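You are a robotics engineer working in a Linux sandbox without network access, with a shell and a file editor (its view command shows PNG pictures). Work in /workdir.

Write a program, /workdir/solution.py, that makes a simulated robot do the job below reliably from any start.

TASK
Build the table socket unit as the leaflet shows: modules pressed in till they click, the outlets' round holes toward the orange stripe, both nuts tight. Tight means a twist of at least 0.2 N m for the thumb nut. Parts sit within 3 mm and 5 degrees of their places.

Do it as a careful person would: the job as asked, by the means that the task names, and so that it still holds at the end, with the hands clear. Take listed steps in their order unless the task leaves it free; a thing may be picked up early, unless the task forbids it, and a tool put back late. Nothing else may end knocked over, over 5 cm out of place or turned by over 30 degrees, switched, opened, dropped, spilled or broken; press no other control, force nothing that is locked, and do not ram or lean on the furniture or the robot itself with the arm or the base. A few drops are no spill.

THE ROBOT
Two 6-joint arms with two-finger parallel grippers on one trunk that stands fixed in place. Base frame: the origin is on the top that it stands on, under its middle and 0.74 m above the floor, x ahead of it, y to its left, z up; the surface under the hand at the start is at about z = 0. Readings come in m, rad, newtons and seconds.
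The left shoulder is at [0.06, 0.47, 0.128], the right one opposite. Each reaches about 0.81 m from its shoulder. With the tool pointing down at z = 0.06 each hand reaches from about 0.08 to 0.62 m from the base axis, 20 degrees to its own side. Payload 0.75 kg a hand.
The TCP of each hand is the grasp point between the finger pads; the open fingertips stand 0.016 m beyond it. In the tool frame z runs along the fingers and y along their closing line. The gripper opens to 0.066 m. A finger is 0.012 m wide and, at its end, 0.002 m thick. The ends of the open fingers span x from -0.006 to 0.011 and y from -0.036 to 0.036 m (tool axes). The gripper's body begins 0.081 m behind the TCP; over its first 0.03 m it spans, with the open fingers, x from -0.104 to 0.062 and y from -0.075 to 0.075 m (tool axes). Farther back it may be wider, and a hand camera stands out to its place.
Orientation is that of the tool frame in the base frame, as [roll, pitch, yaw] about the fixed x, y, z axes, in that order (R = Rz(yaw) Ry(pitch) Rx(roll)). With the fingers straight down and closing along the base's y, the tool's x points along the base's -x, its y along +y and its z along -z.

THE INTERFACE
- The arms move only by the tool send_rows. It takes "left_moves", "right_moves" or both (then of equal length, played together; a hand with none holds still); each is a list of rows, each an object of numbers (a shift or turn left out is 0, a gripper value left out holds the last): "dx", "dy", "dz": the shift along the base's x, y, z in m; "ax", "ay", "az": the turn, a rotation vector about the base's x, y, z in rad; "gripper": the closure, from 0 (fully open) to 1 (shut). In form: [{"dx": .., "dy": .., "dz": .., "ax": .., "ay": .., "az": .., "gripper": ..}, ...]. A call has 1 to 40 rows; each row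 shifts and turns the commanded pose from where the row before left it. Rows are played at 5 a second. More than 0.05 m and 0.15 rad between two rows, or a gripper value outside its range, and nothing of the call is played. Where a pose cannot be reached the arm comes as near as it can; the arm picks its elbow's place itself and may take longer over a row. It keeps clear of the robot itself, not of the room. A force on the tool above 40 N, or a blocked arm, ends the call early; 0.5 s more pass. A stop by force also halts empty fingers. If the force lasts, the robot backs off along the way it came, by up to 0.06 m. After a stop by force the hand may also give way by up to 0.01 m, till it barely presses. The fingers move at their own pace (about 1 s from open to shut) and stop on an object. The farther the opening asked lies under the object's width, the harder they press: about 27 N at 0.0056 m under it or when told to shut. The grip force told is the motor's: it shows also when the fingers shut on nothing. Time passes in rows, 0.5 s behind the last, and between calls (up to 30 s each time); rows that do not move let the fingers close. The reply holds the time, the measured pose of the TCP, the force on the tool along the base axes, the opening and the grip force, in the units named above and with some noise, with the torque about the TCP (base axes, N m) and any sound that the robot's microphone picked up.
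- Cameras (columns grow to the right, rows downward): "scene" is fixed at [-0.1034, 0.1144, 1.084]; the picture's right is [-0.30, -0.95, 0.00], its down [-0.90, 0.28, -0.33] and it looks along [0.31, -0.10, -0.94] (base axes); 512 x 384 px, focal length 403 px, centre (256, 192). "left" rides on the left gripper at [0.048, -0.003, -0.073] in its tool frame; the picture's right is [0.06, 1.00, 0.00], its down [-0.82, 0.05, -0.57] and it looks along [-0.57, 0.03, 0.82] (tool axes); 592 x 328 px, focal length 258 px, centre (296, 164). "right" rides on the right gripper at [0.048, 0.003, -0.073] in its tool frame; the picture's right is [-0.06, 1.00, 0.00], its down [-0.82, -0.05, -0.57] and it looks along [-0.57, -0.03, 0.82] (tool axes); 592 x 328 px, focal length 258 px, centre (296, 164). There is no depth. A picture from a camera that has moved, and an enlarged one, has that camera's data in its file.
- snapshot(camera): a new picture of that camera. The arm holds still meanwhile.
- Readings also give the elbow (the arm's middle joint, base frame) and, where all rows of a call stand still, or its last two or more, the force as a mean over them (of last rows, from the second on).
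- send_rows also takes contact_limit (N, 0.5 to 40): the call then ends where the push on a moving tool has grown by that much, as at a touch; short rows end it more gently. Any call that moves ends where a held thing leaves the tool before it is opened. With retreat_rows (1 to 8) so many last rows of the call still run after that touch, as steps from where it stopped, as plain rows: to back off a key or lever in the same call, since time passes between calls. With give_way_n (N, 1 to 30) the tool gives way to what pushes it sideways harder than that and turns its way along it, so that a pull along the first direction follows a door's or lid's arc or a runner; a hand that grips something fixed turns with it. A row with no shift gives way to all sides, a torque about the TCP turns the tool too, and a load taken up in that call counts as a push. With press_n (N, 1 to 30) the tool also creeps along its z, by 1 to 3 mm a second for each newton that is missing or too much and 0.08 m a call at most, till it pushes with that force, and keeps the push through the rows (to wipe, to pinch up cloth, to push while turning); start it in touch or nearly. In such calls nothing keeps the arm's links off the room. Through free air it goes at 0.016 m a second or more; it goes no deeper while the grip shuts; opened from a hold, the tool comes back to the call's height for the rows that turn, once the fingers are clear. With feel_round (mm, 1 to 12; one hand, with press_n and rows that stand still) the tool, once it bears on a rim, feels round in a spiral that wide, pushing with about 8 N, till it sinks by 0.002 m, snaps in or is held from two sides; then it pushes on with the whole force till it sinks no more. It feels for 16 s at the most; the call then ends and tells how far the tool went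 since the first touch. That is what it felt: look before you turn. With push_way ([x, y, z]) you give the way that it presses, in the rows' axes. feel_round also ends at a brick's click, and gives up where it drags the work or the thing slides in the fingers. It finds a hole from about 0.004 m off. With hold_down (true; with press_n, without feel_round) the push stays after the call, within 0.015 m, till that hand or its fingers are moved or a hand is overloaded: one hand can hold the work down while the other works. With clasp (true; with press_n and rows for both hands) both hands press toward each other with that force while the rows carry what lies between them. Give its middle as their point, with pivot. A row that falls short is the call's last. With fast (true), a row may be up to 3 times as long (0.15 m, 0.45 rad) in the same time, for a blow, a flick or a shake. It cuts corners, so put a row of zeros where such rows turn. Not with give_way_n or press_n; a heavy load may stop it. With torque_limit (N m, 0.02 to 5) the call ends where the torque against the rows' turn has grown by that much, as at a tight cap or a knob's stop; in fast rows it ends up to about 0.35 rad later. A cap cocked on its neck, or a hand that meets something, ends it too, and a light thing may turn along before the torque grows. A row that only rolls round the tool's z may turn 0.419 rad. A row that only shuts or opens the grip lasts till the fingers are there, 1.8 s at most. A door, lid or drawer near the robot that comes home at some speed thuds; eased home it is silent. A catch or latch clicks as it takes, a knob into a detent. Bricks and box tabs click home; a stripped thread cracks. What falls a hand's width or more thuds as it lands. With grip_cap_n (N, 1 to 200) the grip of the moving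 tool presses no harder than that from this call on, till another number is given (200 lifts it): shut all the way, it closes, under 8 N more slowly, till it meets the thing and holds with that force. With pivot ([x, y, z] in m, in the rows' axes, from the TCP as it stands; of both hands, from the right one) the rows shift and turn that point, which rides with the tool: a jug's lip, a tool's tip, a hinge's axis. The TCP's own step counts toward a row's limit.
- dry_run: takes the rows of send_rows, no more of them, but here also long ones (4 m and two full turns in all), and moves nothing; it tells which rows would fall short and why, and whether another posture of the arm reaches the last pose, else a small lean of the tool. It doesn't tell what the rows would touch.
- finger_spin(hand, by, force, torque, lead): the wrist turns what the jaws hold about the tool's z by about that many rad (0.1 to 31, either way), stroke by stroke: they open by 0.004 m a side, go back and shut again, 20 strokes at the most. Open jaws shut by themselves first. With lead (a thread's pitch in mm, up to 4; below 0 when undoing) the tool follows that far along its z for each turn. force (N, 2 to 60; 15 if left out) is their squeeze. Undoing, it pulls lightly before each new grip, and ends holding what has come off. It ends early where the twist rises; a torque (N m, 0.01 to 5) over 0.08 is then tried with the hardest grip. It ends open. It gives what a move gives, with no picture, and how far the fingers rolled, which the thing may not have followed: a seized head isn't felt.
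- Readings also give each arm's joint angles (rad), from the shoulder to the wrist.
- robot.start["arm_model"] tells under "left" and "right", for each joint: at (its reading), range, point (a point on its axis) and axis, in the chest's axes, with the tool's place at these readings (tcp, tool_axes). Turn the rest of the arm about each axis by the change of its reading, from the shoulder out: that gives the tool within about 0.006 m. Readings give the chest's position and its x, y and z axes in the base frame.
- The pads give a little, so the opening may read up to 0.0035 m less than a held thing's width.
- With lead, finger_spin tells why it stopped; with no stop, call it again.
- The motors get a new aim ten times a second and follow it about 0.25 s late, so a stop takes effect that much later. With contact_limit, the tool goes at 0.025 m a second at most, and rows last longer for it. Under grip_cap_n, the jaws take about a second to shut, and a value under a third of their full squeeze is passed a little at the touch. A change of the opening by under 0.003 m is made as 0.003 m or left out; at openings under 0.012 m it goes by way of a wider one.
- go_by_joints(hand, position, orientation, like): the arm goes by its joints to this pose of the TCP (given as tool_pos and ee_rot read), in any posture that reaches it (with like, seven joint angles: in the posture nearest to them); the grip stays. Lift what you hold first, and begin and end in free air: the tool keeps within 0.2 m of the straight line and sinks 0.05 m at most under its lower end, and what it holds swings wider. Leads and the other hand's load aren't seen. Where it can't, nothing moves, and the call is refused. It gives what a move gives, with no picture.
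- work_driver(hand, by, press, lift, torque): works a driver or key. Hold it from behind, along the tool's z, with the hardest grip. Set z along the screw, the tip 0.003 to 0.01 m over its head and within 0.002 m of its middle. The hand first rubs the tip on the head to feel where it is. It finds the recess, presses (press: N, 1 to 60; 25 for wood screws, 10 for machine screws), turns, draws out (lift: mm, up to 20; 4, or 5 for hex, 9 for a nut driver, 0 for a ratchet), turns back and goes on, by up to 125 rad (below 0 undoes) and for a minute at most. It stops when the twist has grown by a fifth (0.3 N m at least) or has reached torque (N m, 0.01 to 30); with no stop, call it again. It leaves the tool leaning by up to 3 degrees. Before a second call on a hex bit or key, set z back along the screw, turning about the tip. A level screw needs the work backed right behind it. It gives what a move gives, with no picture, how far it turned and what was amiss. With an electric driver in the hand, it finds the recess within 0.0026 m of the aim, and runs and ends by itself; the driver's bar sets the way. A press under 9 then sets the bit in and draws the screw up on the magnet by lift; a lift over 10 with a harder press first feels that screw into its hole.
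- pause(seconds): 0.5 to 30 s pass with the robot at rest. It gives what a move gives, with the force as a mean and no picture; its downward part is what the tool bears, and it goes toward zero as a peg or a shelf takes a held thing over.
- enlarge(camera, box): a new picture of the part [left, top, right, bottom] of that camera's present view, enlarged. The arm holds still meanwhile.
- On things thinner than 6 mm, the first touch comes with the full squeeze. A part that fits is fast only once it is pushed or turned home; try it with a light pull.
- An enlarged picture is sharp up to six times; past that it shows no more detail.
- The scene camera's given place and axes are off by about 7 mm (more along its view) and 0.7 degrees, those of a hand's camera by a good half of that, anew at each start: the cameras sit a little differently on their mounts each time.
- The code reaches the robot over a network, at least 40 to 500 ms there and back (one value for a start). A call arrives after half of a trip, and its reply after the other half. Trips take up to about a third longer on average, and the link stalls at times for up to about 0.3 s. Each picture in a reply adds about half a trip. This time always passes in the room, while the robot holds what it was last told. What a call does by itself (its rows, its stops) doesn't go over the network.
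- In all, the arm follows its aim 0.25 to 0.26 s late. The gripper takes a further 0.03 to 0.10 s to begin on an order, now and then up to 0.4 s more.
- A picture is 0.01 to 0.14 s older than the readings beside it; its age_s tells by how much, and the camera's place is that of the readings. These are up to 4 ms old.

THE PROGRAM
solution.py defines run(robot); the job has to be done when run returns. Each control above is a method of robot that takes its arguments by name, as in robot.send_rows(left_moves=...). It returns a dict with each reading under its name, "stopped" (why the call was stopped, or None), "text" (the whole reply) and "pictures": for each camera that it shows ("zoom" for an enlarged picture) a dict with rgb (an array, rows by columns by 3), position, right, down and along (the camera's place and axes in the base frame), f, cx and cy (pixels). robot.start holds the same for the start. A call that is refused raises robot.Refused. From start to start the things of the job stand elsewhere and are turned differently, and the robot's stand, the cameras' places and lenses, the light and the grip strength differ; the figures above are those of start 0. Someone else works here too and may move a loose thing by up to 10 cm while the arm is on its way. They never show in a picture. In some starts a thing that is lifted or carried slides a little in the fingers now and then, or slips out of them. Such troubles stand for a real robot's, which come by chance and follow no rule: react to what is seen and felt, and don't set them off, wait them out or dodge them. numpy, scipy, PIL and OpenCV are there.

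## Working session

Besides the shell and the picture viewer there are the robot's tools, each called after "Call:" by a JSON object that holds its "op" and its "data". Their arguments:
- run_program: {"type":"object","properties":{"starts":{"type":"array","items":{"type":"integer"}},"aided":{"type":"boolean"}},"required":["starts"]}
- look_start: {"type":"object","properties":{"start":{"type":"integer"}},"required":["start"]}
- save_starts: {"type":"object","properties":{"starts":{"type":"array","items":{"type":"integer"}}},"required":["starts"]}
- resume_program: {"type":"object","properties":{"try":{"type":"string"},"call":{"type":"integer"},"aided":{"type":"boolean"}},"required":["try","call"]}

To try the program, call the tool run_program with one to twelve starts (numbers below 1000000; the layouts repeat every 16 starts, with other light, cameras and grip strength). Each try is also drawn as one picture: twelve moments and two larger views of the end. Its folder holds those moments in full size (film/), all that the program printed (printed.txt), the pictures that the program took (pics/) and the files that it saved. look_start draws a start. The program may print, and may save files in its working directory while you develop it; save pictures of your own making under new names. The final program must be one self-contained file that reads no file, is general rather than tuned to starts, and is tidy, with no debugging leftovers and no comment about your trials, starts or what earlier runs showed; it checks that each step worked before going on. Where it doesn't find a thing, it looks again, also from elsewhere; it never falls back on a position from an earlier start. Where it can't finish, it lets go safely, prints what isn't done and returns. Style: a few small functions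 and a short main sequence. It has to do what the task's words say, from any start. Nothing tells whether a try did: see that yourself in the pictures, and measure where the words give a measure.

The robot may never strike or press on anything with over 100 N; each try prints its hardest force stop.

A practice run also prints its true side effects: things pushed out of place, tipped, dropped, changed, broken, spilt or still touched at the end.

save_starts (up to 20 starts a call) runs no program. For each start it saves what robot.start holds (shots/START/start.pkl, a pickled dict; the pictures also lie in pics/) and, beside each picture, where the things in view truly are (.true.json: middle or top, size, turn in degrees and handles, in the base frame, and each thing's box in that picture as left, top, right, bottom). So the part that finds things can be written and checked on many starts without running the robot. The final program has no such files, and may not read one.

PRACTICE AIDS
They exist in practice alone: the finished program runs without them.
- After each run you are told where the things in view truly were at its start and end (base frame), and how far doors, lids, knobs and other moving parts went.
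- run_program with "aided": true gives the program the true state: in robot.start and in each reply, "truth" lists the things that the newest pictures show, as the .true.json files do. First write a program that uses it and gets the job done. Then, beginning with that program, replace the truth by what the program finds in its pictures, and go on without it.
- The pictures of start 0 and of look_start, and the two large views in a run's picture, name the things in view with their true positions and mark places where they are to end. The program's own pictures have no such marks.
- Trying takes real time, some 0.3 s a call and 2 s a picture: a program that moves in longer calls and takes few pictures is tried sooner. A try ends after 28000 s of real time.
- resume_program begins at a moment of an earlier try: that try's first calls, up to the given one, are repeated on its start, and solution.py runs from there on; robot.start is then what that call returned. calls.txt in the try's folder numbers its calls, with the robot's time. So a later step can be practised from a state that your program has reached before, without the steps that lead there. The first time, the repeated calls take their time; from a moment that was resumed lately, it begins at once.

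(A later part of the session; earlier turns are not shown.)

```bash
cd /workdir; ls runs/012_start1 runs/012_start1/pics | head -80; cat runs/012_start1/log.txt | cut -c1-260
```

```text
runs/012_start1:
calls.txt
film
film.png
log.txt
pics
printed.txt
replies.txt
solution.py
views.pkl

runs/012_start1/pics:
000_left.json
000_left.png
000_right.json
000_right.png
000_scene.json
000_scene.png
003_left.json
003_left.png
007_right.json
007_right.png
010_left.json
010_left.png
012_left.json
012_left.png
015_left.json
015_left.png
017_left.json
017_left.png
020_left.json
020_left.png
024_right.json
024_right.png
027_right.json
027_right.png
029_right.json
029_right.png
032_right.json
032_right.png
035_right.json
035_right.png
037_right.json
037_right.png
040_right.json
040_right.png
042_right.json
042_right.png
045_right.json
045_right.png
047_left.json
047_left.png
050_left.json
050_left.png
052_left.json
052_left.png
055_left.json
055_left.png
057_left.json
057_left.png
064_left.json
064_left.png
068_left.json
068_left.png
070_left.json
070_left.png
072_left.json
072_left.png
075_left.json
075_left.png
077_left.json
077_left.png
079_left.json
079_left.png
085_left.json
085_left.png
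087_left.json
087_left.png
089_left.json
089_left.png
[1]   # 1 send_rows left joints allow a turn about the tool's z of: [4.014, -2.094]
[5]   # 2 send_rows left joints allow a turn about the tool's z of: [3.316, -2.618]
[6]   # 4 send_rows right joints allow a turn about the tool's z of: [2.269, -3.665]
[8]   # 5 send_rows right joints allow a turn about the tool's z of: [2.793, -3.316]
[12]   # 7 send_rows left joints allow a turn about the tool's z of: [4.189, -1.745]
[16]   # 9 send_rows left joints allow a turn about the tool's z of: [4.014, -1.92]
[20]   # 11 send_rows left joints allow a turn about the tool's z of: [2.967, -2.967]
[24]   # 13 send_rows left joints allow a turn about the tool's z of: [1.745, -4.189]
[32]   # 15 send_rows left joints allow a turn about the tool's z of: [5.411, -0.698]
[38]   # 17 send_rows left joints allow a turn about the tool's z of: [3.316, -2.618]
[41]   # 18 send_rows right joints allow a turn about the tool's z of: [1.745, -4.189]
[45]   # 20 send_rows right joints allow a turn about the tool's z of: [1.92, -4.014]
[49]   # 22 send_rows right joints allow a turn about the tool's z of: [2.967, -2.967]
[53]   # 24 send_rows right joints allow a turn about the tool's z of: [4.189, -1.745]
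[61]   # 26 send_rows right joints allow a turn about the tool's z of: [0.698, -5.411]
[65]   # 28 send_rows right joints allow a turn about the tool's z of: [1.745, -4.363]
[70]   # 30 send_rows right joints allow a turn about the tool's z of: [2.269, -3.665]
[74]   # 32 send_rows right joints allow a turn about the tool's z of: [2.094, -3.84]
[78]   # 34 send_rows right joints allow a turn about the tool's z of: [2.618, -3.316]
[82]   # 36 send_rows left joints allow a turn about the tool's z of: [3.665, -2.269]
[86]   # 38 send_rows left joints allow a turn about the tool's z of: [3.84, -2.094]
[90]   # 40 send_rows left joints allow a turn about the tool's z of: [3.316, -2.618]
[90] housing [260.26  22.76  46.42  -0.07  -0.08 -90.2 ] [array([-0.63,  0.15,  0.42,  1.92, -0.02,  2.87]), array([ 0.24,  0.01, -0.22,  0.29,  0.49, -4.26])]
[90] fuse [ 218.91 -249.84   45.82    4.88    0.3    81.28] 0.91
[90] nut [ 454.48 -205.22   32.77    7.65  -34.55   10.51] 0.94
[90] audio [ 329.94 -295.11   45.83   -2.08   -0.24   22.12] 0.93
[90] outlet [ 323.13 -185.92   47.08    2.35   -1.78  -98.21] 0.94
[90] charger [ 449.61 -301.93   42.58   -0.46   -1.6    67.79] 0.92
[90] network [323.85 233.98  41.35  -0.7   -1.22  75.55] 0.95
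[90] outlet [250.38 217.39  43.11 -12.04   8.67 115.14] 0.9
[90] video [276.77 408.8   38.75 -11.3   16.38 102.79] 0.94
[90] outlet [427.57 323.08  47.22   1.26  -1.54  67.57] 0.88
[90] nut [341.93 369.31  26.16  -1.53  -8.97  -0.  ] 0.94
[95]   # 42 send_rows left joints allow a turn about the tool's z of: [2.967, -2.967]
[95] video plan 0.0 left [ 0. -3. -4.  0.  0. 90.]
[98]   # 44 send_rows left joints allow a turn about the tool's z of: [2.967, -2.967]
[100]   # 46 send_rows left joints allow a turn about the tool's z of: [2.967, -2.967]
[101]   # 47 send_rows left joints allow a turn about the tool's z of: [2.967, -2.967]
[102]   # 48 send_rows left joints allow a turn about the tool's z of: [2.967, -2.967]
[103]   # 49 send_rows left joints allow a turn about the tool's z of: [2.967, -2.967]
[105]   # 50 send_rows left joints allow a turn about the tool's z of: [3.142, -2.967]
[105] held [-5.45 -0.18  0.66 -1.08  1.06  0.01] 0.044
[114]   # 52 send_rows left joints allow a turn about the tool's z of: [1.047, -5.061]
[115]   # 53 send_rows left joints allow a turn about the tool's z of: [0.873, -5.061]
[115]    line_up [-1.05  0.09 10.95 -1.33  1.94 -0.85] score 0.71 held [-2.18  0.01  4.17]
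[117]   # 55 send_rows left joints allow a turn about the tool's z of: [0.873, -5.061]
[117]    line_up [ -0.15  -0.63 -10.21  -1.4   -0.42   0.53] score 0.7 held [-2.34  0.01  4.31]
[118]   # 57 send_rows left joints allow a turn about the tool's z of: [0.873, -5.061]
[118]    line_up [-0.74  1.93 -3.73 -0.11  1.71 -0.73] score 0.71 held [-2.02 -0.37  3.84]
[120]   # 59 send_rows left joints allow a turn about the tool's z of: [1.047, -5.061]
[120]    line_up [-1.    1.87 -1.01  0.63 -0.1   0.02] score 0.69 held [-2.06 -0.4   3.91]
[121]   # 61 send_rows left joints allow a turn about the tool's z of: [0.873, -5.061]
[121]    line_up [ 0.29  0.15  2.34  0.27 -0.81  0.13] score 0.76 held [-1.82 -0.4   3.56]
[123]   # 63 send_rows left joints allow a turn about the tool's z of: [0.873, -5.061]
[123]    line_up [ 0.4   0.15  0.79 -0.   -0.23 -0.09] score 0.75 held [-1.87 -0.41  3.63]
[123] --- off (0, 0) mode 0 [ 0.4   0.15 30.79 -0.   -0.23 -0.09] [-2.4  4.2 -0.7]
[124]   # 65 send_rows left joints allow a turn about the tool's z of: [0.873, -5.061]
[124] down [ 1.93  0.94 30.76  0.13 -0.62 -0.2 ] [ 0.9 -0.1  0.5]
[125]   # 66 send_rows left joints allow a turn about the tool's z of: [0.873, -5.061]
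[125] down [ 2.71  1.12 27.36  0.12 -0.62 -0.21] [ 0.1 -0.7  1.1]
[127]   # 67 send_rows left joints allow a turn about the tool's z of: [0.873, -5.061]
[127] down [ 3.12  1.22 26.56  0.18 -0.68 -0.22] [ 0.2  0.2 10.8]
[128]   # 68 send_rows left joints allow a turn about the tool's z of: [0.873, -5.061]
[128] down [ 3.35  1.31 26.24  0.49 -1.18 -0.23] [-1.7  2.4 14.5]
[128] seen [ 3.4   1.1  25.96  0.32 -0.17 -0.85] [-1.7  2.4 14.5]
[129]   # 70 send_rows left joints allow a turn about the tool's z of: [1.047, -5.061]
[129]    line_up [-2.11 -2.   -3.47 -0.41  0.36  0.15] score 0.79 held [-1.96 -0.35  3.74]
[131]   # 72 send_rows left joints allow a turn about the tool's z of: [0.873, -5.061]
[131]    line_up [-0.64 -0.98 -5.74 -0.46 -0.02  0.21] score 0.74 held [-1.91 -0.41  3.66]
[132]   # 74 send_rows left joints allow a turn about the tool's z of: [1.047, -5.061]
[132]    line_up [ 1.28 -1.19  0.35 -0.01  0.51 -0.5 ] score 0.76 held [-1.89 -0.39  3.63]
[134]   # 76 send_rows left joints allow a turn about the tool's z of: [1.047, -5.061]
[134]    line_up [ 0.86 -0.87 -2.22 -0.16  0.3   0.16] score 0.76 held [-1.93 -0.4   3.7 ]
[135]   # 78 send_rows left joints allow a turn about the tool's z of: [0.873, -5.061]
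[135]    line_up [ 0.4  -0.38 -2.27 -0.17  0.    0.48] score 0.75 held [-1.89 -0.41  3.62]
[136]   # 80 send_rows left joints allow a turn about the tool's z of: [0.873, -5.061]
[136]    line_up [-1.02  1.18  0.48 -0.07  0.14 -0.31] score 0.73 held [-1.98 -0.38  3.76]
[136] --- off (1, 0) mode 0 [-0.02  1.18 30.48 -0.07  0.14 -0.31] [-0.2 -0.2 -1.6]
[138]   # 82 send_rows left joints allow a turn about the tool's z of: [0.873, -5.061]
[138] down [ 1.01  2.08 31.25  0.07 -0.19 -0.3 ] [ 1.7 -2.2 -0.5]
[139]   # 83 send_rows left joints allow a turn about the tool's z of: [0.873, -5.061]
[139] down [ 2.04  3.57 30.73  0.37 -0.69 -0.42] [ 2.4 -3.9 -1. ]
[140]   # 84 send_rows left joints allow a turn about the tool's z of: [0.873, -5.061]
[140] down [ 2.04  3.55 28.32  0.49 -0.86 -0.43] [ 1.9 -4.1  0.4]
[142]   # 85 send_rows left joints allow a turn about the tool's z of: [0.873, -5.061]
[142] down [ 2.65  3.73 27.11  0.56 -1.08 -0.44] [ 1.2 -3.3  0.3]
[142] seen [ 2.68  3.69 27.05  0.39 -0.91 -0.59] [ 1.2 -3.3  0.3]
[143]   # 87 send_rows left joints allow a turn about the tool's z of: [1.047, -5.061]
[143]    line_up [-1.54 -0.76  4.32  0.58  0.32 -0.2 ] score 0.76 held [-1.97  0.06  3.74]
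[145]   # 89 send_rows left joints allow a turn about the tool's z of: [0.873, -5.061]
[145]    line_up [ 0.13  0.67  2.37  0.5   0.01 -0.13] score 0.75 held [-2.04 -0.38  3.85]
[146]   # 91 send_rows left joints allow a turn about the tool's z of: [0.873, -5.061]
[146]    line_up [-0.12 -0.25 -0.58 -0.09 -0.43  0.02] score 0.73 held [-1.94 -0.4   3.7 ]
[146] --- off (0, 1) mode 0 [-0.12  0.75 29.42 -0.09 -0.43  0.02] [-0.2  0.5  0. ]
[148]   # 93 send_rows left joints allow a turn about the tool's z of: [0.873, -5.061]
[148] down [-1.57  0.62 25.24 -0.22 -0.21  0.11] [ 0.  -0.1  1. ]
[149]   # 94 send_rows left joints allow a turn about the tool's z of: [0.873, -5.061]
[149] down [-0.4   0.19 21.14 -0.4  -0.17  0.1 ] [ 0.2 -0.5  0.4]
[150]   # 95 send_rows left joints allow a turn about the tool's z of: [0.873, -5.061]
[150] down [-0.71  0.17 17.44 -0.28 -0.28  0.19] [0.1 0.  2.1]
[151]   # 96 send_rows left joints allow a turn about the tool's z of: [0.873, -5.061]
[151] down [-0.83 -0.06 13.54 -0.28 -0.4   0.17] [-0.9  0.9  4.6]
[151] seen [-0.82  0.19 13.87  0.09 -1.04  0.61] [-0.9  0.9  4.6]
[153]   # 98 send_rows left joints allow a turn about the tool's z of: [0.873, -5.061]
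[153]    line_up [ 0.1   0.47 -1.58 -0.65  1.01 -0.91] score 0.71 held [-1.94 -0.32  3.7 ]
[154]   # 100 send_rows left joints allow a turn about the tool's z of: [0.873, -5.061]
[154]    line_up [-0.04 -0.53 -5.28 -0.34  0.68 -0.31] score 0.73 held [-1.96 -0.36  3.73]
[156]   # 102 send_rows left joints allow a turn about the tool's z of: [1.047, -5.061]
[156]    line_up [-0.32  0.24  0.66 -0.12 -0.08  0.18] score 0.75 held [-1.93 -0.35  3.71]
[157]   # 104 send_rows left joints allow a turn about the tool's z of: [0.873, -5.061]
[157]    line_up [-1.15 -0.06 -0.88 -0.2   0.06 -0.18] score 0.73 held [-1.94 -0.31  3.72]
[158]   # 106 send_rows left joints allow a turn about the tool's z of: [1.047, -5.061]
[158]    line_up [ 0.42  0.62  0.08  0.32  0.13 -0.25] score 0.72 held [-1.98 -0.37  3.76]
[160]   # 108 send_rows left joints allow a turn about the tool's z of: [1.047, -5.061]
[160]    line_up [ 0.92 -0.09 -0.24  0.16 -0.12  0.15] score 0.75 held [-1.96 -0.37  3.74]
[160] --- off (-1.7, 0) mode 0 [-0.78 -0.09 29.76  0.16 -0.12  0.15] [ 2.5 -3.8 -0.2]
[161]   # 110 send_rows left joints allow a turn about the tool's z of: [1.047, -5.061]
[161] down [-1.28 -0.42 27.65  0.17 -0.35  0.2 ] [ 2.8 -4.2 -0.6]
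[162]   # 111 send_rows left joints allow a turn about the tool's z of: [1.047, -5.061]
[162] down [-1.19 -0.53 25.05  0.28 -0.41  0.18] [ 2.9 -3.8  0.1]
[164]   # 112 send_rows left joints allow a turn about the tool's z of: [1.047, -5.061]
[164] down [-1.08 -0.95 22.45  0.41 -0.63  0.16] [ 3.  -4.5  1.2]
[165]   # 113 send_rows left joints allow a turn about the tool's z of: [1.047, -5.061]
[165] down [-1.19 -1.07 20.04  0.41 -0.81  0.15] [ 2.5 -4.   0.5]
[165] seen [-0.76 -1.67 19.23 -0.32 -2.04  0.83] [ 2.5 -4.   0.5]
[167]   # 115 send_rows left joints allow a turn about the tool's z of: [0.873, -5.061]
[167]    line_up [-1.66  1.88  5.7   0.51  1.39 -0.17] score 0.76 held [-1.93  0.07  3.67]
[168]   # 117 send_rows left joints allow a turn about the tool's z of: [0.873, -5.061]
[168]    line_up [-0.97 -1.03 -2.7  -0.14  0.47 -0.49] score 0.79 held [-1.93 -0.36  3.69]
< truncated lines 233-265 >
...1.91 -0.69] [-0.6  1.1 -1.3]
[197] seen [-1.16 -1.32 10.65  2.44 -1.7  -0.33] [-0.6  1.1 -1.3]
[199]   # 146 send_rows left joints allow a turn about the tool's z of: [0.873, -5.061]
[199]    line_up [-0.25  0.72  3.88 -0.65  0.04 -0.03] score 0.72 held [-2.09 -0.27  3.55]
[200]   # 148 send_rows left joints allow a turn about the tool's z of: [0.873, -5.061]
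[200]    line_up [ 0.08  0.71 -0.46 -0.04 -0.37  0.39] score 0.73 held [-2.06 -0.29  3.47]
[202]   # 150 send_rows left joints allow a turn about the tool's z of: [0.873, -5.061]
[202]    line_up [ 0.33 -1.88 -2.26 -0.06  0.75 -0.61] score 0.75 held [-2.1  -0.28  3.55]
[203]   # 152 send_rows left joints allow a turn about the tool's z of: [0.873, -5.061]
[203]    line_up [-1.27 -0.38 -4.27 -0.11  0.32  0.08] score 0.72 held [-2.12 -0.27  3.56]
[205]   # 154 send_rows left joints allow a turn about the tool's z of: [0.873, -5.061]
[205]    line_up [-0.15  0.18 -0.46  0.14 -0.3   0.35] score 0.74 held [-2.02 -0.31  3.42]
[205] --- off (0, 0) mode 2 [-0.15  0.18 29.54  0.14 -0.3   0.35] [ 0.7 -0.3 -2.2]
[206]   # 156 send_rows left joints allow a turn about the tool's z of: [0.873, -5.061]
[206] down [ 1.19  1.08 30.11  0.38 -0.69  0.24] [ 1.7 -3.4 -1.2]
[208]   # 157 send_rows left joints allow a turn about the tool's z of: [0.873, -5.061]
[208] down [ 2.11  1.56 28.59  0.58 -1.19  0.24] [ 1.6 -3.6  0.1]
[209]   # 158 send_rows left joints allow a turn about the tool's z of: [0.873, -5.061]
[209] down [ 1.7   1.24 26.29  0.69 -1.3   0.23] [ 2.7 -4.1  3.6]
[210]   # 159 send_rows left joints allow a turn about the tool's z of: [0.873, -5.061]
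[210] down [ 1.82  1.23 26.17  0.87 -1.69 -0.  ] [ 2.  -1.1  6.5]
[210] seen [ 1.94  0.9  25.7   0.62 -2.54  0.47] [ 2.  -1.1  6.5]
[212]   # 161 send_rows left joints allow a turn about the tool's z of: [0.873, -5.061]
[213]   # 162 send_rows left joints allow a turn about the tool's z of: [0.873, -5.061]
[213] released [ -6.38   1.06  14.32   2.87  -6.95 -13.58] 0.3113207547169811
[215]   # 164 send_rows left joints allow a turn about the tool's z of: [0.873, -5.061]
[216]   # 165 send_rows left joints allow a turn about the tool's z of: [0.698, -5.236]
[218]   # 166 send_rows left joints allow a turn about the tool's z of: [0.698, -5.236]
[218] press 5 [-4.34  1.4  17.19] [-0.7  0.3  7.2]
[220]   # 167 send_rows left joints allow a turn about the tool's z of: [0.698, -5.236]
[220] press 10 [-4.18  1.42 17.1 ] [-2.1  4.3 11.4]
[221]   # 168 send_rows left joints allow a turn about the tool's z of: [0.698, -5.236]
[221] press 15 [-4.11  1.55 16.93] [-2.2  5.1 15.9]
[223]   # 169 send_rows left joints allow a turn about the tool's z of: [0.698, -5.236]
[223] press 20 [-3.97  1.69 16.77] [-5.8 10.2 21.8]
[225]   # 170 send_rows left joints allow a turn about the tool's z of: [0.698, -5.236]
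[225] press 25 [-3.93  1.68 16.57] [-7.3 11.9 25.9]
[227]   # 171 send_rows left joints allow a turn about the tool's z of: [0.698, -5.236]
[227] press 30 [-3.66  1.77 16.47] [-8.6 16.6 32.1]
[228]   # 172 send_rows left joints allow a turn about the tool's z of: [0.698, -5.236]
[230]   # 173 send_rows left joints allow a turn about the tool's z of: [0.698, -5.236]
[230] housing [260.23  22.63  46.43  -0.13   0.14 -90.26] 0.8573635427394439
[230] pressed [-12.73  -3.51  -0.97  -3.26  -5.63  -3.7 ] 0.3177570093457944
[237]   # 175 send_rows left joints allow a turn about the tool's z of: [3.316, -2.618]
[239]   # 176 send_rows right joints allow a turn about the tool's z of: [2.967, -2.967]
[239] charger plan 0.14743483117676695 right [  -1.34   -0.     -4.32  -34.35   -0.   -176.69]
[246]   # 178 send_rows right joints allow a turn about the tool's z of: [0.349, -5.585]
[247]   # 180 send_rows right joints allow a turn about the tool's z of: [0.349, -5.585]
[248]   # 181 send_rows right joints allow a turn about the tool's z of: [0.349, -5.585]
[249]   # 182 send_rows right joints allow a turn about the tool's z of: [0.349, -5.585]
[251]   # 183 send_rows right joints allow a turn about the tool's z of: [0.349, -5.585]
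[252]   # 184 send_rows right joints allow a turn about the tool's z of: [0.349, -5.585]
[252] held [-3.3  -0.07 -0.23 -0.71  1.17  0.07] 0.044
[260]   # 186 send_rows right joints allow a turn about the tool's z of: [3.316, -2.618]
[260]    line_up [ 3.96  3.28  9.08 -1.88 -3.53 -0.25] score 0.59 held [-2.11 -0.04  3.23]
[261]   # 188 send_rows right joints allow a turn about the tool's z of: [3.491, -2.618]
[261]    line_up [ -0.24   0.61 -12.34  -0.14  -0.92  -1.06] score 0.56 held [-2.72 -0.01  3.87]
[263]   # 190 send_rows right joints allow a turn about the tool's z of: [3.491, -2.618]
[263]    line_up [-0.89  0.01 -3.6  -0.26 -0.13  0.51] score 0.6 held [-3.17  0.07  4.55]
[264]   # 192 send_rows right joints allow a turn about the tool's z of: [3.491, -2.618]
[264]    line_up [-0.5  -0.1   5.02 -0.19 -0.04  0.61] score 0.59 held [-2.24  0.    3.19]
[266]   # 194 send_rows right joints allow a turn about the tool's z of: [3.491, -2.618]
[266]    line_up [-0.82  0.02  2.81  0.35  0.39 -0.24] score 0.62 held [-2.46  0.02  3.55]
[267]   # 196 send_rows right joints allow a turn about the tool's z of: [3.491, -2.618]
[267]    line_up [-1.47 -0.33  2.72 -0.11  1.03  0.77] score 0.61 held [-3.19  0.11  4.69]
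[267] --- off (0, 0) mode 0 [-1.47 -0.33 32.72 -0.11  1.03  0.77] [-1.  -2.2 -0.4]
[269]   # 198 send_rows right joints allow a turn about the tool's z of: [3.491, -2.618]
[269] down [-2.59  0.78 33.35  0.08  1.42  0.81] [-0.1  0.   0.2]
[270]   # 199 send_rows right joints allow a turn about the tool's z of: [3.491, -2.618]
[270] down [-3.82  1.4  33.18  0.31  1.8   0.71] [-0.3  0.9  0. ]
[271]   # 200 send_rows right joints allow a turn about the tool's z of: [3.491, -2.618]
[271] down [-3.67  1.3  29.69  0.32  1.92  0.59] [0.6 0.6 1.5]
[272]   # 201 send_rows right joints allow a turn about the tool's z of: [3.491, -2.618]
[272] down [-3.41  1.09 25.78  0.31  1.8   0.59] [0.2 1.2 1.1]
[272] seen [-1.88  1.21 26.77  0.66  1.03  0.58] [0.2 1.2 1.1]
[274]   # 203 send_rows right joints allow a turn about the tool's z of: [3.491, -2.618]
[274]    line_up [-1.38 -0.4   1.64 -0.33  0.63 -0.24] score 0.64 held [-3.02  0.07  4.42]
[275]   # 205 send_rows right joints allow a turn about the tool's z of: [3.491, -2.618]
[275]    line_up [ 0.38 -0.56 -4.76  0.27 -0.82 -0.12] score 0.62 held [-2.87  0.01  4.11]
[276]   # 207 send_rows right joints allow a turn about the tool's z of: [3.491, -2.618]
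[276]    line_up [ 0.41 -0.34 -5.68  0.2  -0.54 -0.15] score 0.63 held [-2.7   0.03  3.83]
[278]   # 209 send_rows right joints allow a turn about the tool's z of: [3.491, -2.618]
[278]    line_up [-0.23 -0.28 -2.19 -0.32 -0.2   0.19] score 0.61 held [-2.93  0.05  4.25]
[279]   # 211 send_rows right joints allow a turn about the tool's z of: [3.491, -2.618]
[279]    line_up [ 1.42 -0.13 -2.48 -1.14 -1.49  0.94] score 0.66 held [-1.73 -0.03  2.61]
[281]   # 213 send_rows right joints allow a turn about the tool's z of: [3.491, -2.618]
[281]    line_up [-2.09 -0.19 -0.31  0.52  1.44 -0.06] score 0.61 held [-3.17  0.11  4.62]
[281] --- off (1, 0) mode 0 [-1.09 -0.19 29.69  0.52  1.44 -0.06] [ 2.4  5.1 -1.1]
[282]   # 215 send_rows right joints allow a turn about the tool's z of: [3.491, -2.618]
[282] down [-0.63 -0.07 26.68  0.64  1.54 -0.17] [2.8 5.8 0.1]
[284]   # 216 send_rows right joints allow a turn about the tool's z of: [3.491, -2.618]
[284] down [-0.95  0.24 25.59  0.75  1.71 -0.28] [ 1.5  3.  -1.1]
[285]   # 217 send_rows right joints allow a turn about the tool's z of: [3.491, -2.618]
[285] down [-1.16  0.43 25.4   0.92  1.76 -0.01] [1.5 2.  0.9]
[286]   # 218 send_rows right joints allow a turn about the tool's z of: [3.491, -2.618]
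[286] down [-0.89  0.64 24.82  1.05  2.09 -0.01] [ 0.2 -1.5  5.9]
[286] seen [ 0.55  0.72 25.7   1.38  1.33 -0.32] [ 0.2 -1.5  5.9]
[287]   # 220 send_rows right joints allow a turn about the tool's z of: [3.491, -2.618]
[287]    line_up [-1.89 -2.8   4.41 -0.4   1.49  0.09] score 0.6 held [-3.14  0.12  4.62]
[289]   # 222 send_rows right joints allow a turn about the tool's z of: [3.316, -2.618]
[289]    line_up [ 0.2  -0.46  0.33 -0.01 -0.34 -0.91] score 0.62 held [-3.01  0.07  4.39]
[290]   # 224 send_rows right joints allow a turn about the tool's z of: [3.491, -2.618]
[290]    line_up [ 2.58 -0.64 -3.4   0.27 -0.53  0.08] score 0.62 held [-3.05  0.07  4.39]
[292]   # 226 send_rows right joints allow a turn about the tool's z of: [3.491, -2.618]
[292]    line_up [ 0.68 -0.29  0.01 -0.31 -0.03  0.06] score 0.62 held [-3.04  0.06  4.46]
[293]   # 228 send_rows right joints allow a turn about the tool's z of: [3.491, -2.618]
[293]    line_up [-0.14  0.93  2.17 -0.28 -0.42  0.87] score 0.61 held [-2.11 -0.    2.98]
[294]   # 230 send_rows right joints allow a turn about the tool's z of: [3.491, -2.618]
[294]    line_up [-2.62  0.48 -3.72  0.27  0.4  -1.11] score 0.63 held [-2.95  0.06  4.32]
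[294] --- off (0, 1) mode 0 [-2.62  1.48 26.28  0.27  0.4  -1.11] [3.2 5.7 0. ]
[296]   # 232 send_rows right joints allow a turn about the tool's z of: [3.491, -2.618]
[296] down [-2.54  1.28 26.19  0.18  0.63 -1.18] [1.8 4.4 0.6]
[297]   # 233 send_rows right joints allow a turn about the tool's z of: [3.491, -2.618]
[297] down [-3.47  1.49 25.92  0.31  0.97 -1.23] [2.9 3.6 0.4]
[298]   # 234 send_rows right joints allow a turn about the tool's z of: [3.491, -2.618]
[298] down [-4.1   1.6  25.86  0.35  1.48 -1.3 ] [2.1 3.5 5.5]
[300]   # 235 send_rows right joints allow a turn about the tool's z of: [3.491, -2.618]
[300] down [-4.53  1.8  25.8   0.38  1.88 -1.19] [0.6 1.2 7.4]
[300] seen [-4.53  1.76 25.79 -0.12  1.82 -0.18] [0.6 1.2 7.4]
[301]   # 237 send_rows right joints allow a turn about the tool's z of: [3.316, -2.618]
[301]    line_up [ 3.89 -0.1   0.77  0.6  -1.14 -0.59] score 0.6 held [-2.47  0.02  3.54]
[302]   # 239 send_rows right joints allow a turn about the tool's z of: [3.491, -2.618]
[302]    line_up [-1.53 -0.56 -1.21  0.34  0.53 -0.43] score 0.6 held [-3.08  0.05  4.5 ]
[304]   # 241 send_rows right joints allow a turn about the tool's z of: [3.491, -2.618]
[304]    line_up [ 0.23 -0.37 -0.56  0.09  0.11  0.19] score 0.63 held [-3.08  0.06  4.51]
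[305]   # 243 send_rows right joints allow a turn about the tool's z of: [3.491, -2.618]
[305]    line_up [-1.16  0.36 -0.54  0.1   0.25  0.16] score 0.61 held [-3.2   0.07  4.69]
[307]   # 245 send_rows right joints allow a turn about the tool's z of: [3.491, -2.618]
[307]    line_up [ 0.28 -0.4  -1.69 -0.11 -0.36 -0.14] score 0.63 held [-3.19  0.06  4.7 ]
[308]   # 247 send_rows right joints allow a turn about the tool's z of: [3.491, -2.618]
[308]    line_up [ 0.93 -0.25 -1.36 -0.18 -0.54  0.22] score 0.63 held [-3.01  0.05  4.4 ]
[308] --- off (-1.7, 0) mode 0 [-0.77 -0.25 28.64 -0.18 -0.54  0.22] [ 0.6  3.2 -1.2]
[310]   # 249 send_rows right joints allow a turn about the tool's z of: [3.491, -2.618]
[310] down [-1.4   0.34 27.66 -0.05 -0.26  0.29] [ 1.5  5.3 -0.5]
[311]   # 250 send_rows right joints allow a turn about the tool's z of: [3.491, -2.618]
[311] down [-0.16  1.14 23.55 -0.05 -0.26  0.23] [1.1 3.9 1.2]
[312]   # 251 send_rows right joints allow a turn about the tool's z of: [3.491, -2.618]
[312] down [-0.08  1.15 23.46 -0.15 -0.08  0.04] [ 0.4 -0.7  5.1]
[313]   # 252 send_rows right joints allow a turn about the tool's z of: [3.491, -2.618]
[313] down [ 0.    1.17 23.37 -0.14  0.15 -0.07] [-1.  -2.7  7.3]
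[313] seen [ 0.91  1.23 24.04 -0.5  -0.19  0.49] [-1.  -2.7  7.3]
[315]   # 254 send_rows right joints allow a turn about the tool's z of: [3.491, -2.618]
[315]    line_up [-2.27  1.99 -1.55  0.36  0.39  0.19] score 0.65 held [-3.09  0.08  4.51]
[316]   # 256 send_rows right joints allow a turn about the tool's z of: [3.491, -2.618]
[316]    line_up [ 2.81 -0.13 -2.01 -0.1  -1.16  0.32] score 0.64 held [-2.47  0.02  3.51]
[318]   # 258 send_rows right joints allow a turn about the tool's z of: [3.491, -2.618]
[318]    line_up [ 2.65 -2.21 -2.95  0.22 -0.12 -0.07] score 0.59 held [-2.57  0.03  3.64]
[319]   # 260 send_rows right joints allow a turn about the tool's z of: [3.491, -2.618]
[319]    line_up [ 0.92 -0.89  5.34 -0.53  0.04  0.41] score 0.61 held [-2.07  0.01  2.98]
[320]   # 262 send_rows right joints allow a turn about the tool's z of: [3.491, -2.618]
[320]    line_up [ 1.7  -1.82 -2.49  0.36 -0.15 -0.43] score 0.64 held [-2.24  0.01  3.17]
[322]   # 264 send_rows right joints allow a turn about the tool's z of: [3.491, -2.618]
[322]    line_up [-0.17 -0.08 -3.54 -0.01  0.14 -0.83] score 0.61 held [-2.77  0.04  4.  ]
[322] --- off (0, -1.7) mode 0 [-0.17 -1.78 26.46 -0.01  0.14 -0.83] [-2.3 -5.2 -0.1]
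[323]   # 266 send_rows right joints allow a turn about the tool's z of: [3.491, -2.618]
[323] down [-1.2  -0.48 26.49  0.17  0.47 -0.79] [0.3 1.1 0.3]
[324]   # 267 send_rows right joints allow a turn about the tool's z of: [3.491, -2.618]
[324] down [-0.44  1.54 24.38  0.12  0.53 -1.05] [-1.5 -4.1  6.6]
[326]   # 268 send_rows right joints allow a turn about the tool's z of: [3.491, -2.618]
[326] down [-0.54  1.54 24.38  0.01  0.54 -1.12] [-3.6 -9.3 10.9]
[327]   # 269 send_rows right joints allow a turn about the tool's z of: [3.491, -2.618]
[327] down [-0.56  1.54 23.9   0.03  0.76 -1.18] [-3.4 -9.8 14.8]
[327] seen [ 0.68  1.52 24.69  0.06  0.15 -0.52] [-3.4 -9.8 14.8]
[328]   # 271 send_rows right joints allow a turn about the tool's z of: [3.491, -2.618]
[328]    line_up [-3.52 -1.42 -0.43 -0.72  0.83  0.17] score 0.61 held [-3.11  0.14  4.45]
[330]   # 273 send_rows right joints allow a turn about the tool's z of: [3.491, -2.618]
[330]    line_up [-0.39 -1.34 -4.64  0.76 -0.13 -1.46] score 0.62 held [-3.19  0.1   4.53]
[331]   # 275 send_rows right joints allow a turn about the tool's z of: [3.491, -2.443]
[331]    line_up [-0.07 -2.73 -3.83 -0.33 -0.81  0.4 ] score 0.62 held [-2.78  0.06  3.82]
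[333]   # 277 send_rows right joints allow a turn about the tool's z of: [3.491, -2.443]
[333]    line_up [-0.04 -2.55 -3.88 -0.35 -0.45  0.26] score 0.62 held [-2.82  0.06  3.91]
[334]   # 279 send_rows right joints allow a turn about the tool's z of: [3.491, -2.618]
[334]    line_up [-0.69 -2.16 -5.01 -0.3   0.35  0.24] score 0.6 held [-3.09  0.11  4.32]
[335]   # 281 send_rows right joints allow a turn about the tool's z of: [3.491, -2.618]
[335]    line_up [ 3.91  5.63  1.81 -0.15 -0.77  0.1 ] score 0.66 held [-2.53  0.05  3.53]
[335] --- off (2, 2) mode 1 [ 5.91  7.63 31.81 -0.15 -0.77  0.1 ] [-1.1 -1.5 -3.1]
[354]   # 283 send_rows right joints allow a turn about the tool's z of: [3.491, -2.443] | the right tool went since the first touch: [0.0056, 0.0005, -0.0003]
[354] felt [ 3.99 14.89 27.1   0.12  1.69 -0.12] [-3.9 -2.9 10.4]
[354] seen [ 3.62 14.79 27.52  0.05  0.68 -0.02] [-3.9 -2.9 10.4]
[356]   # 285 send_rows right joints allow a turn about the tool's z of: [3.491, -2.618]
```

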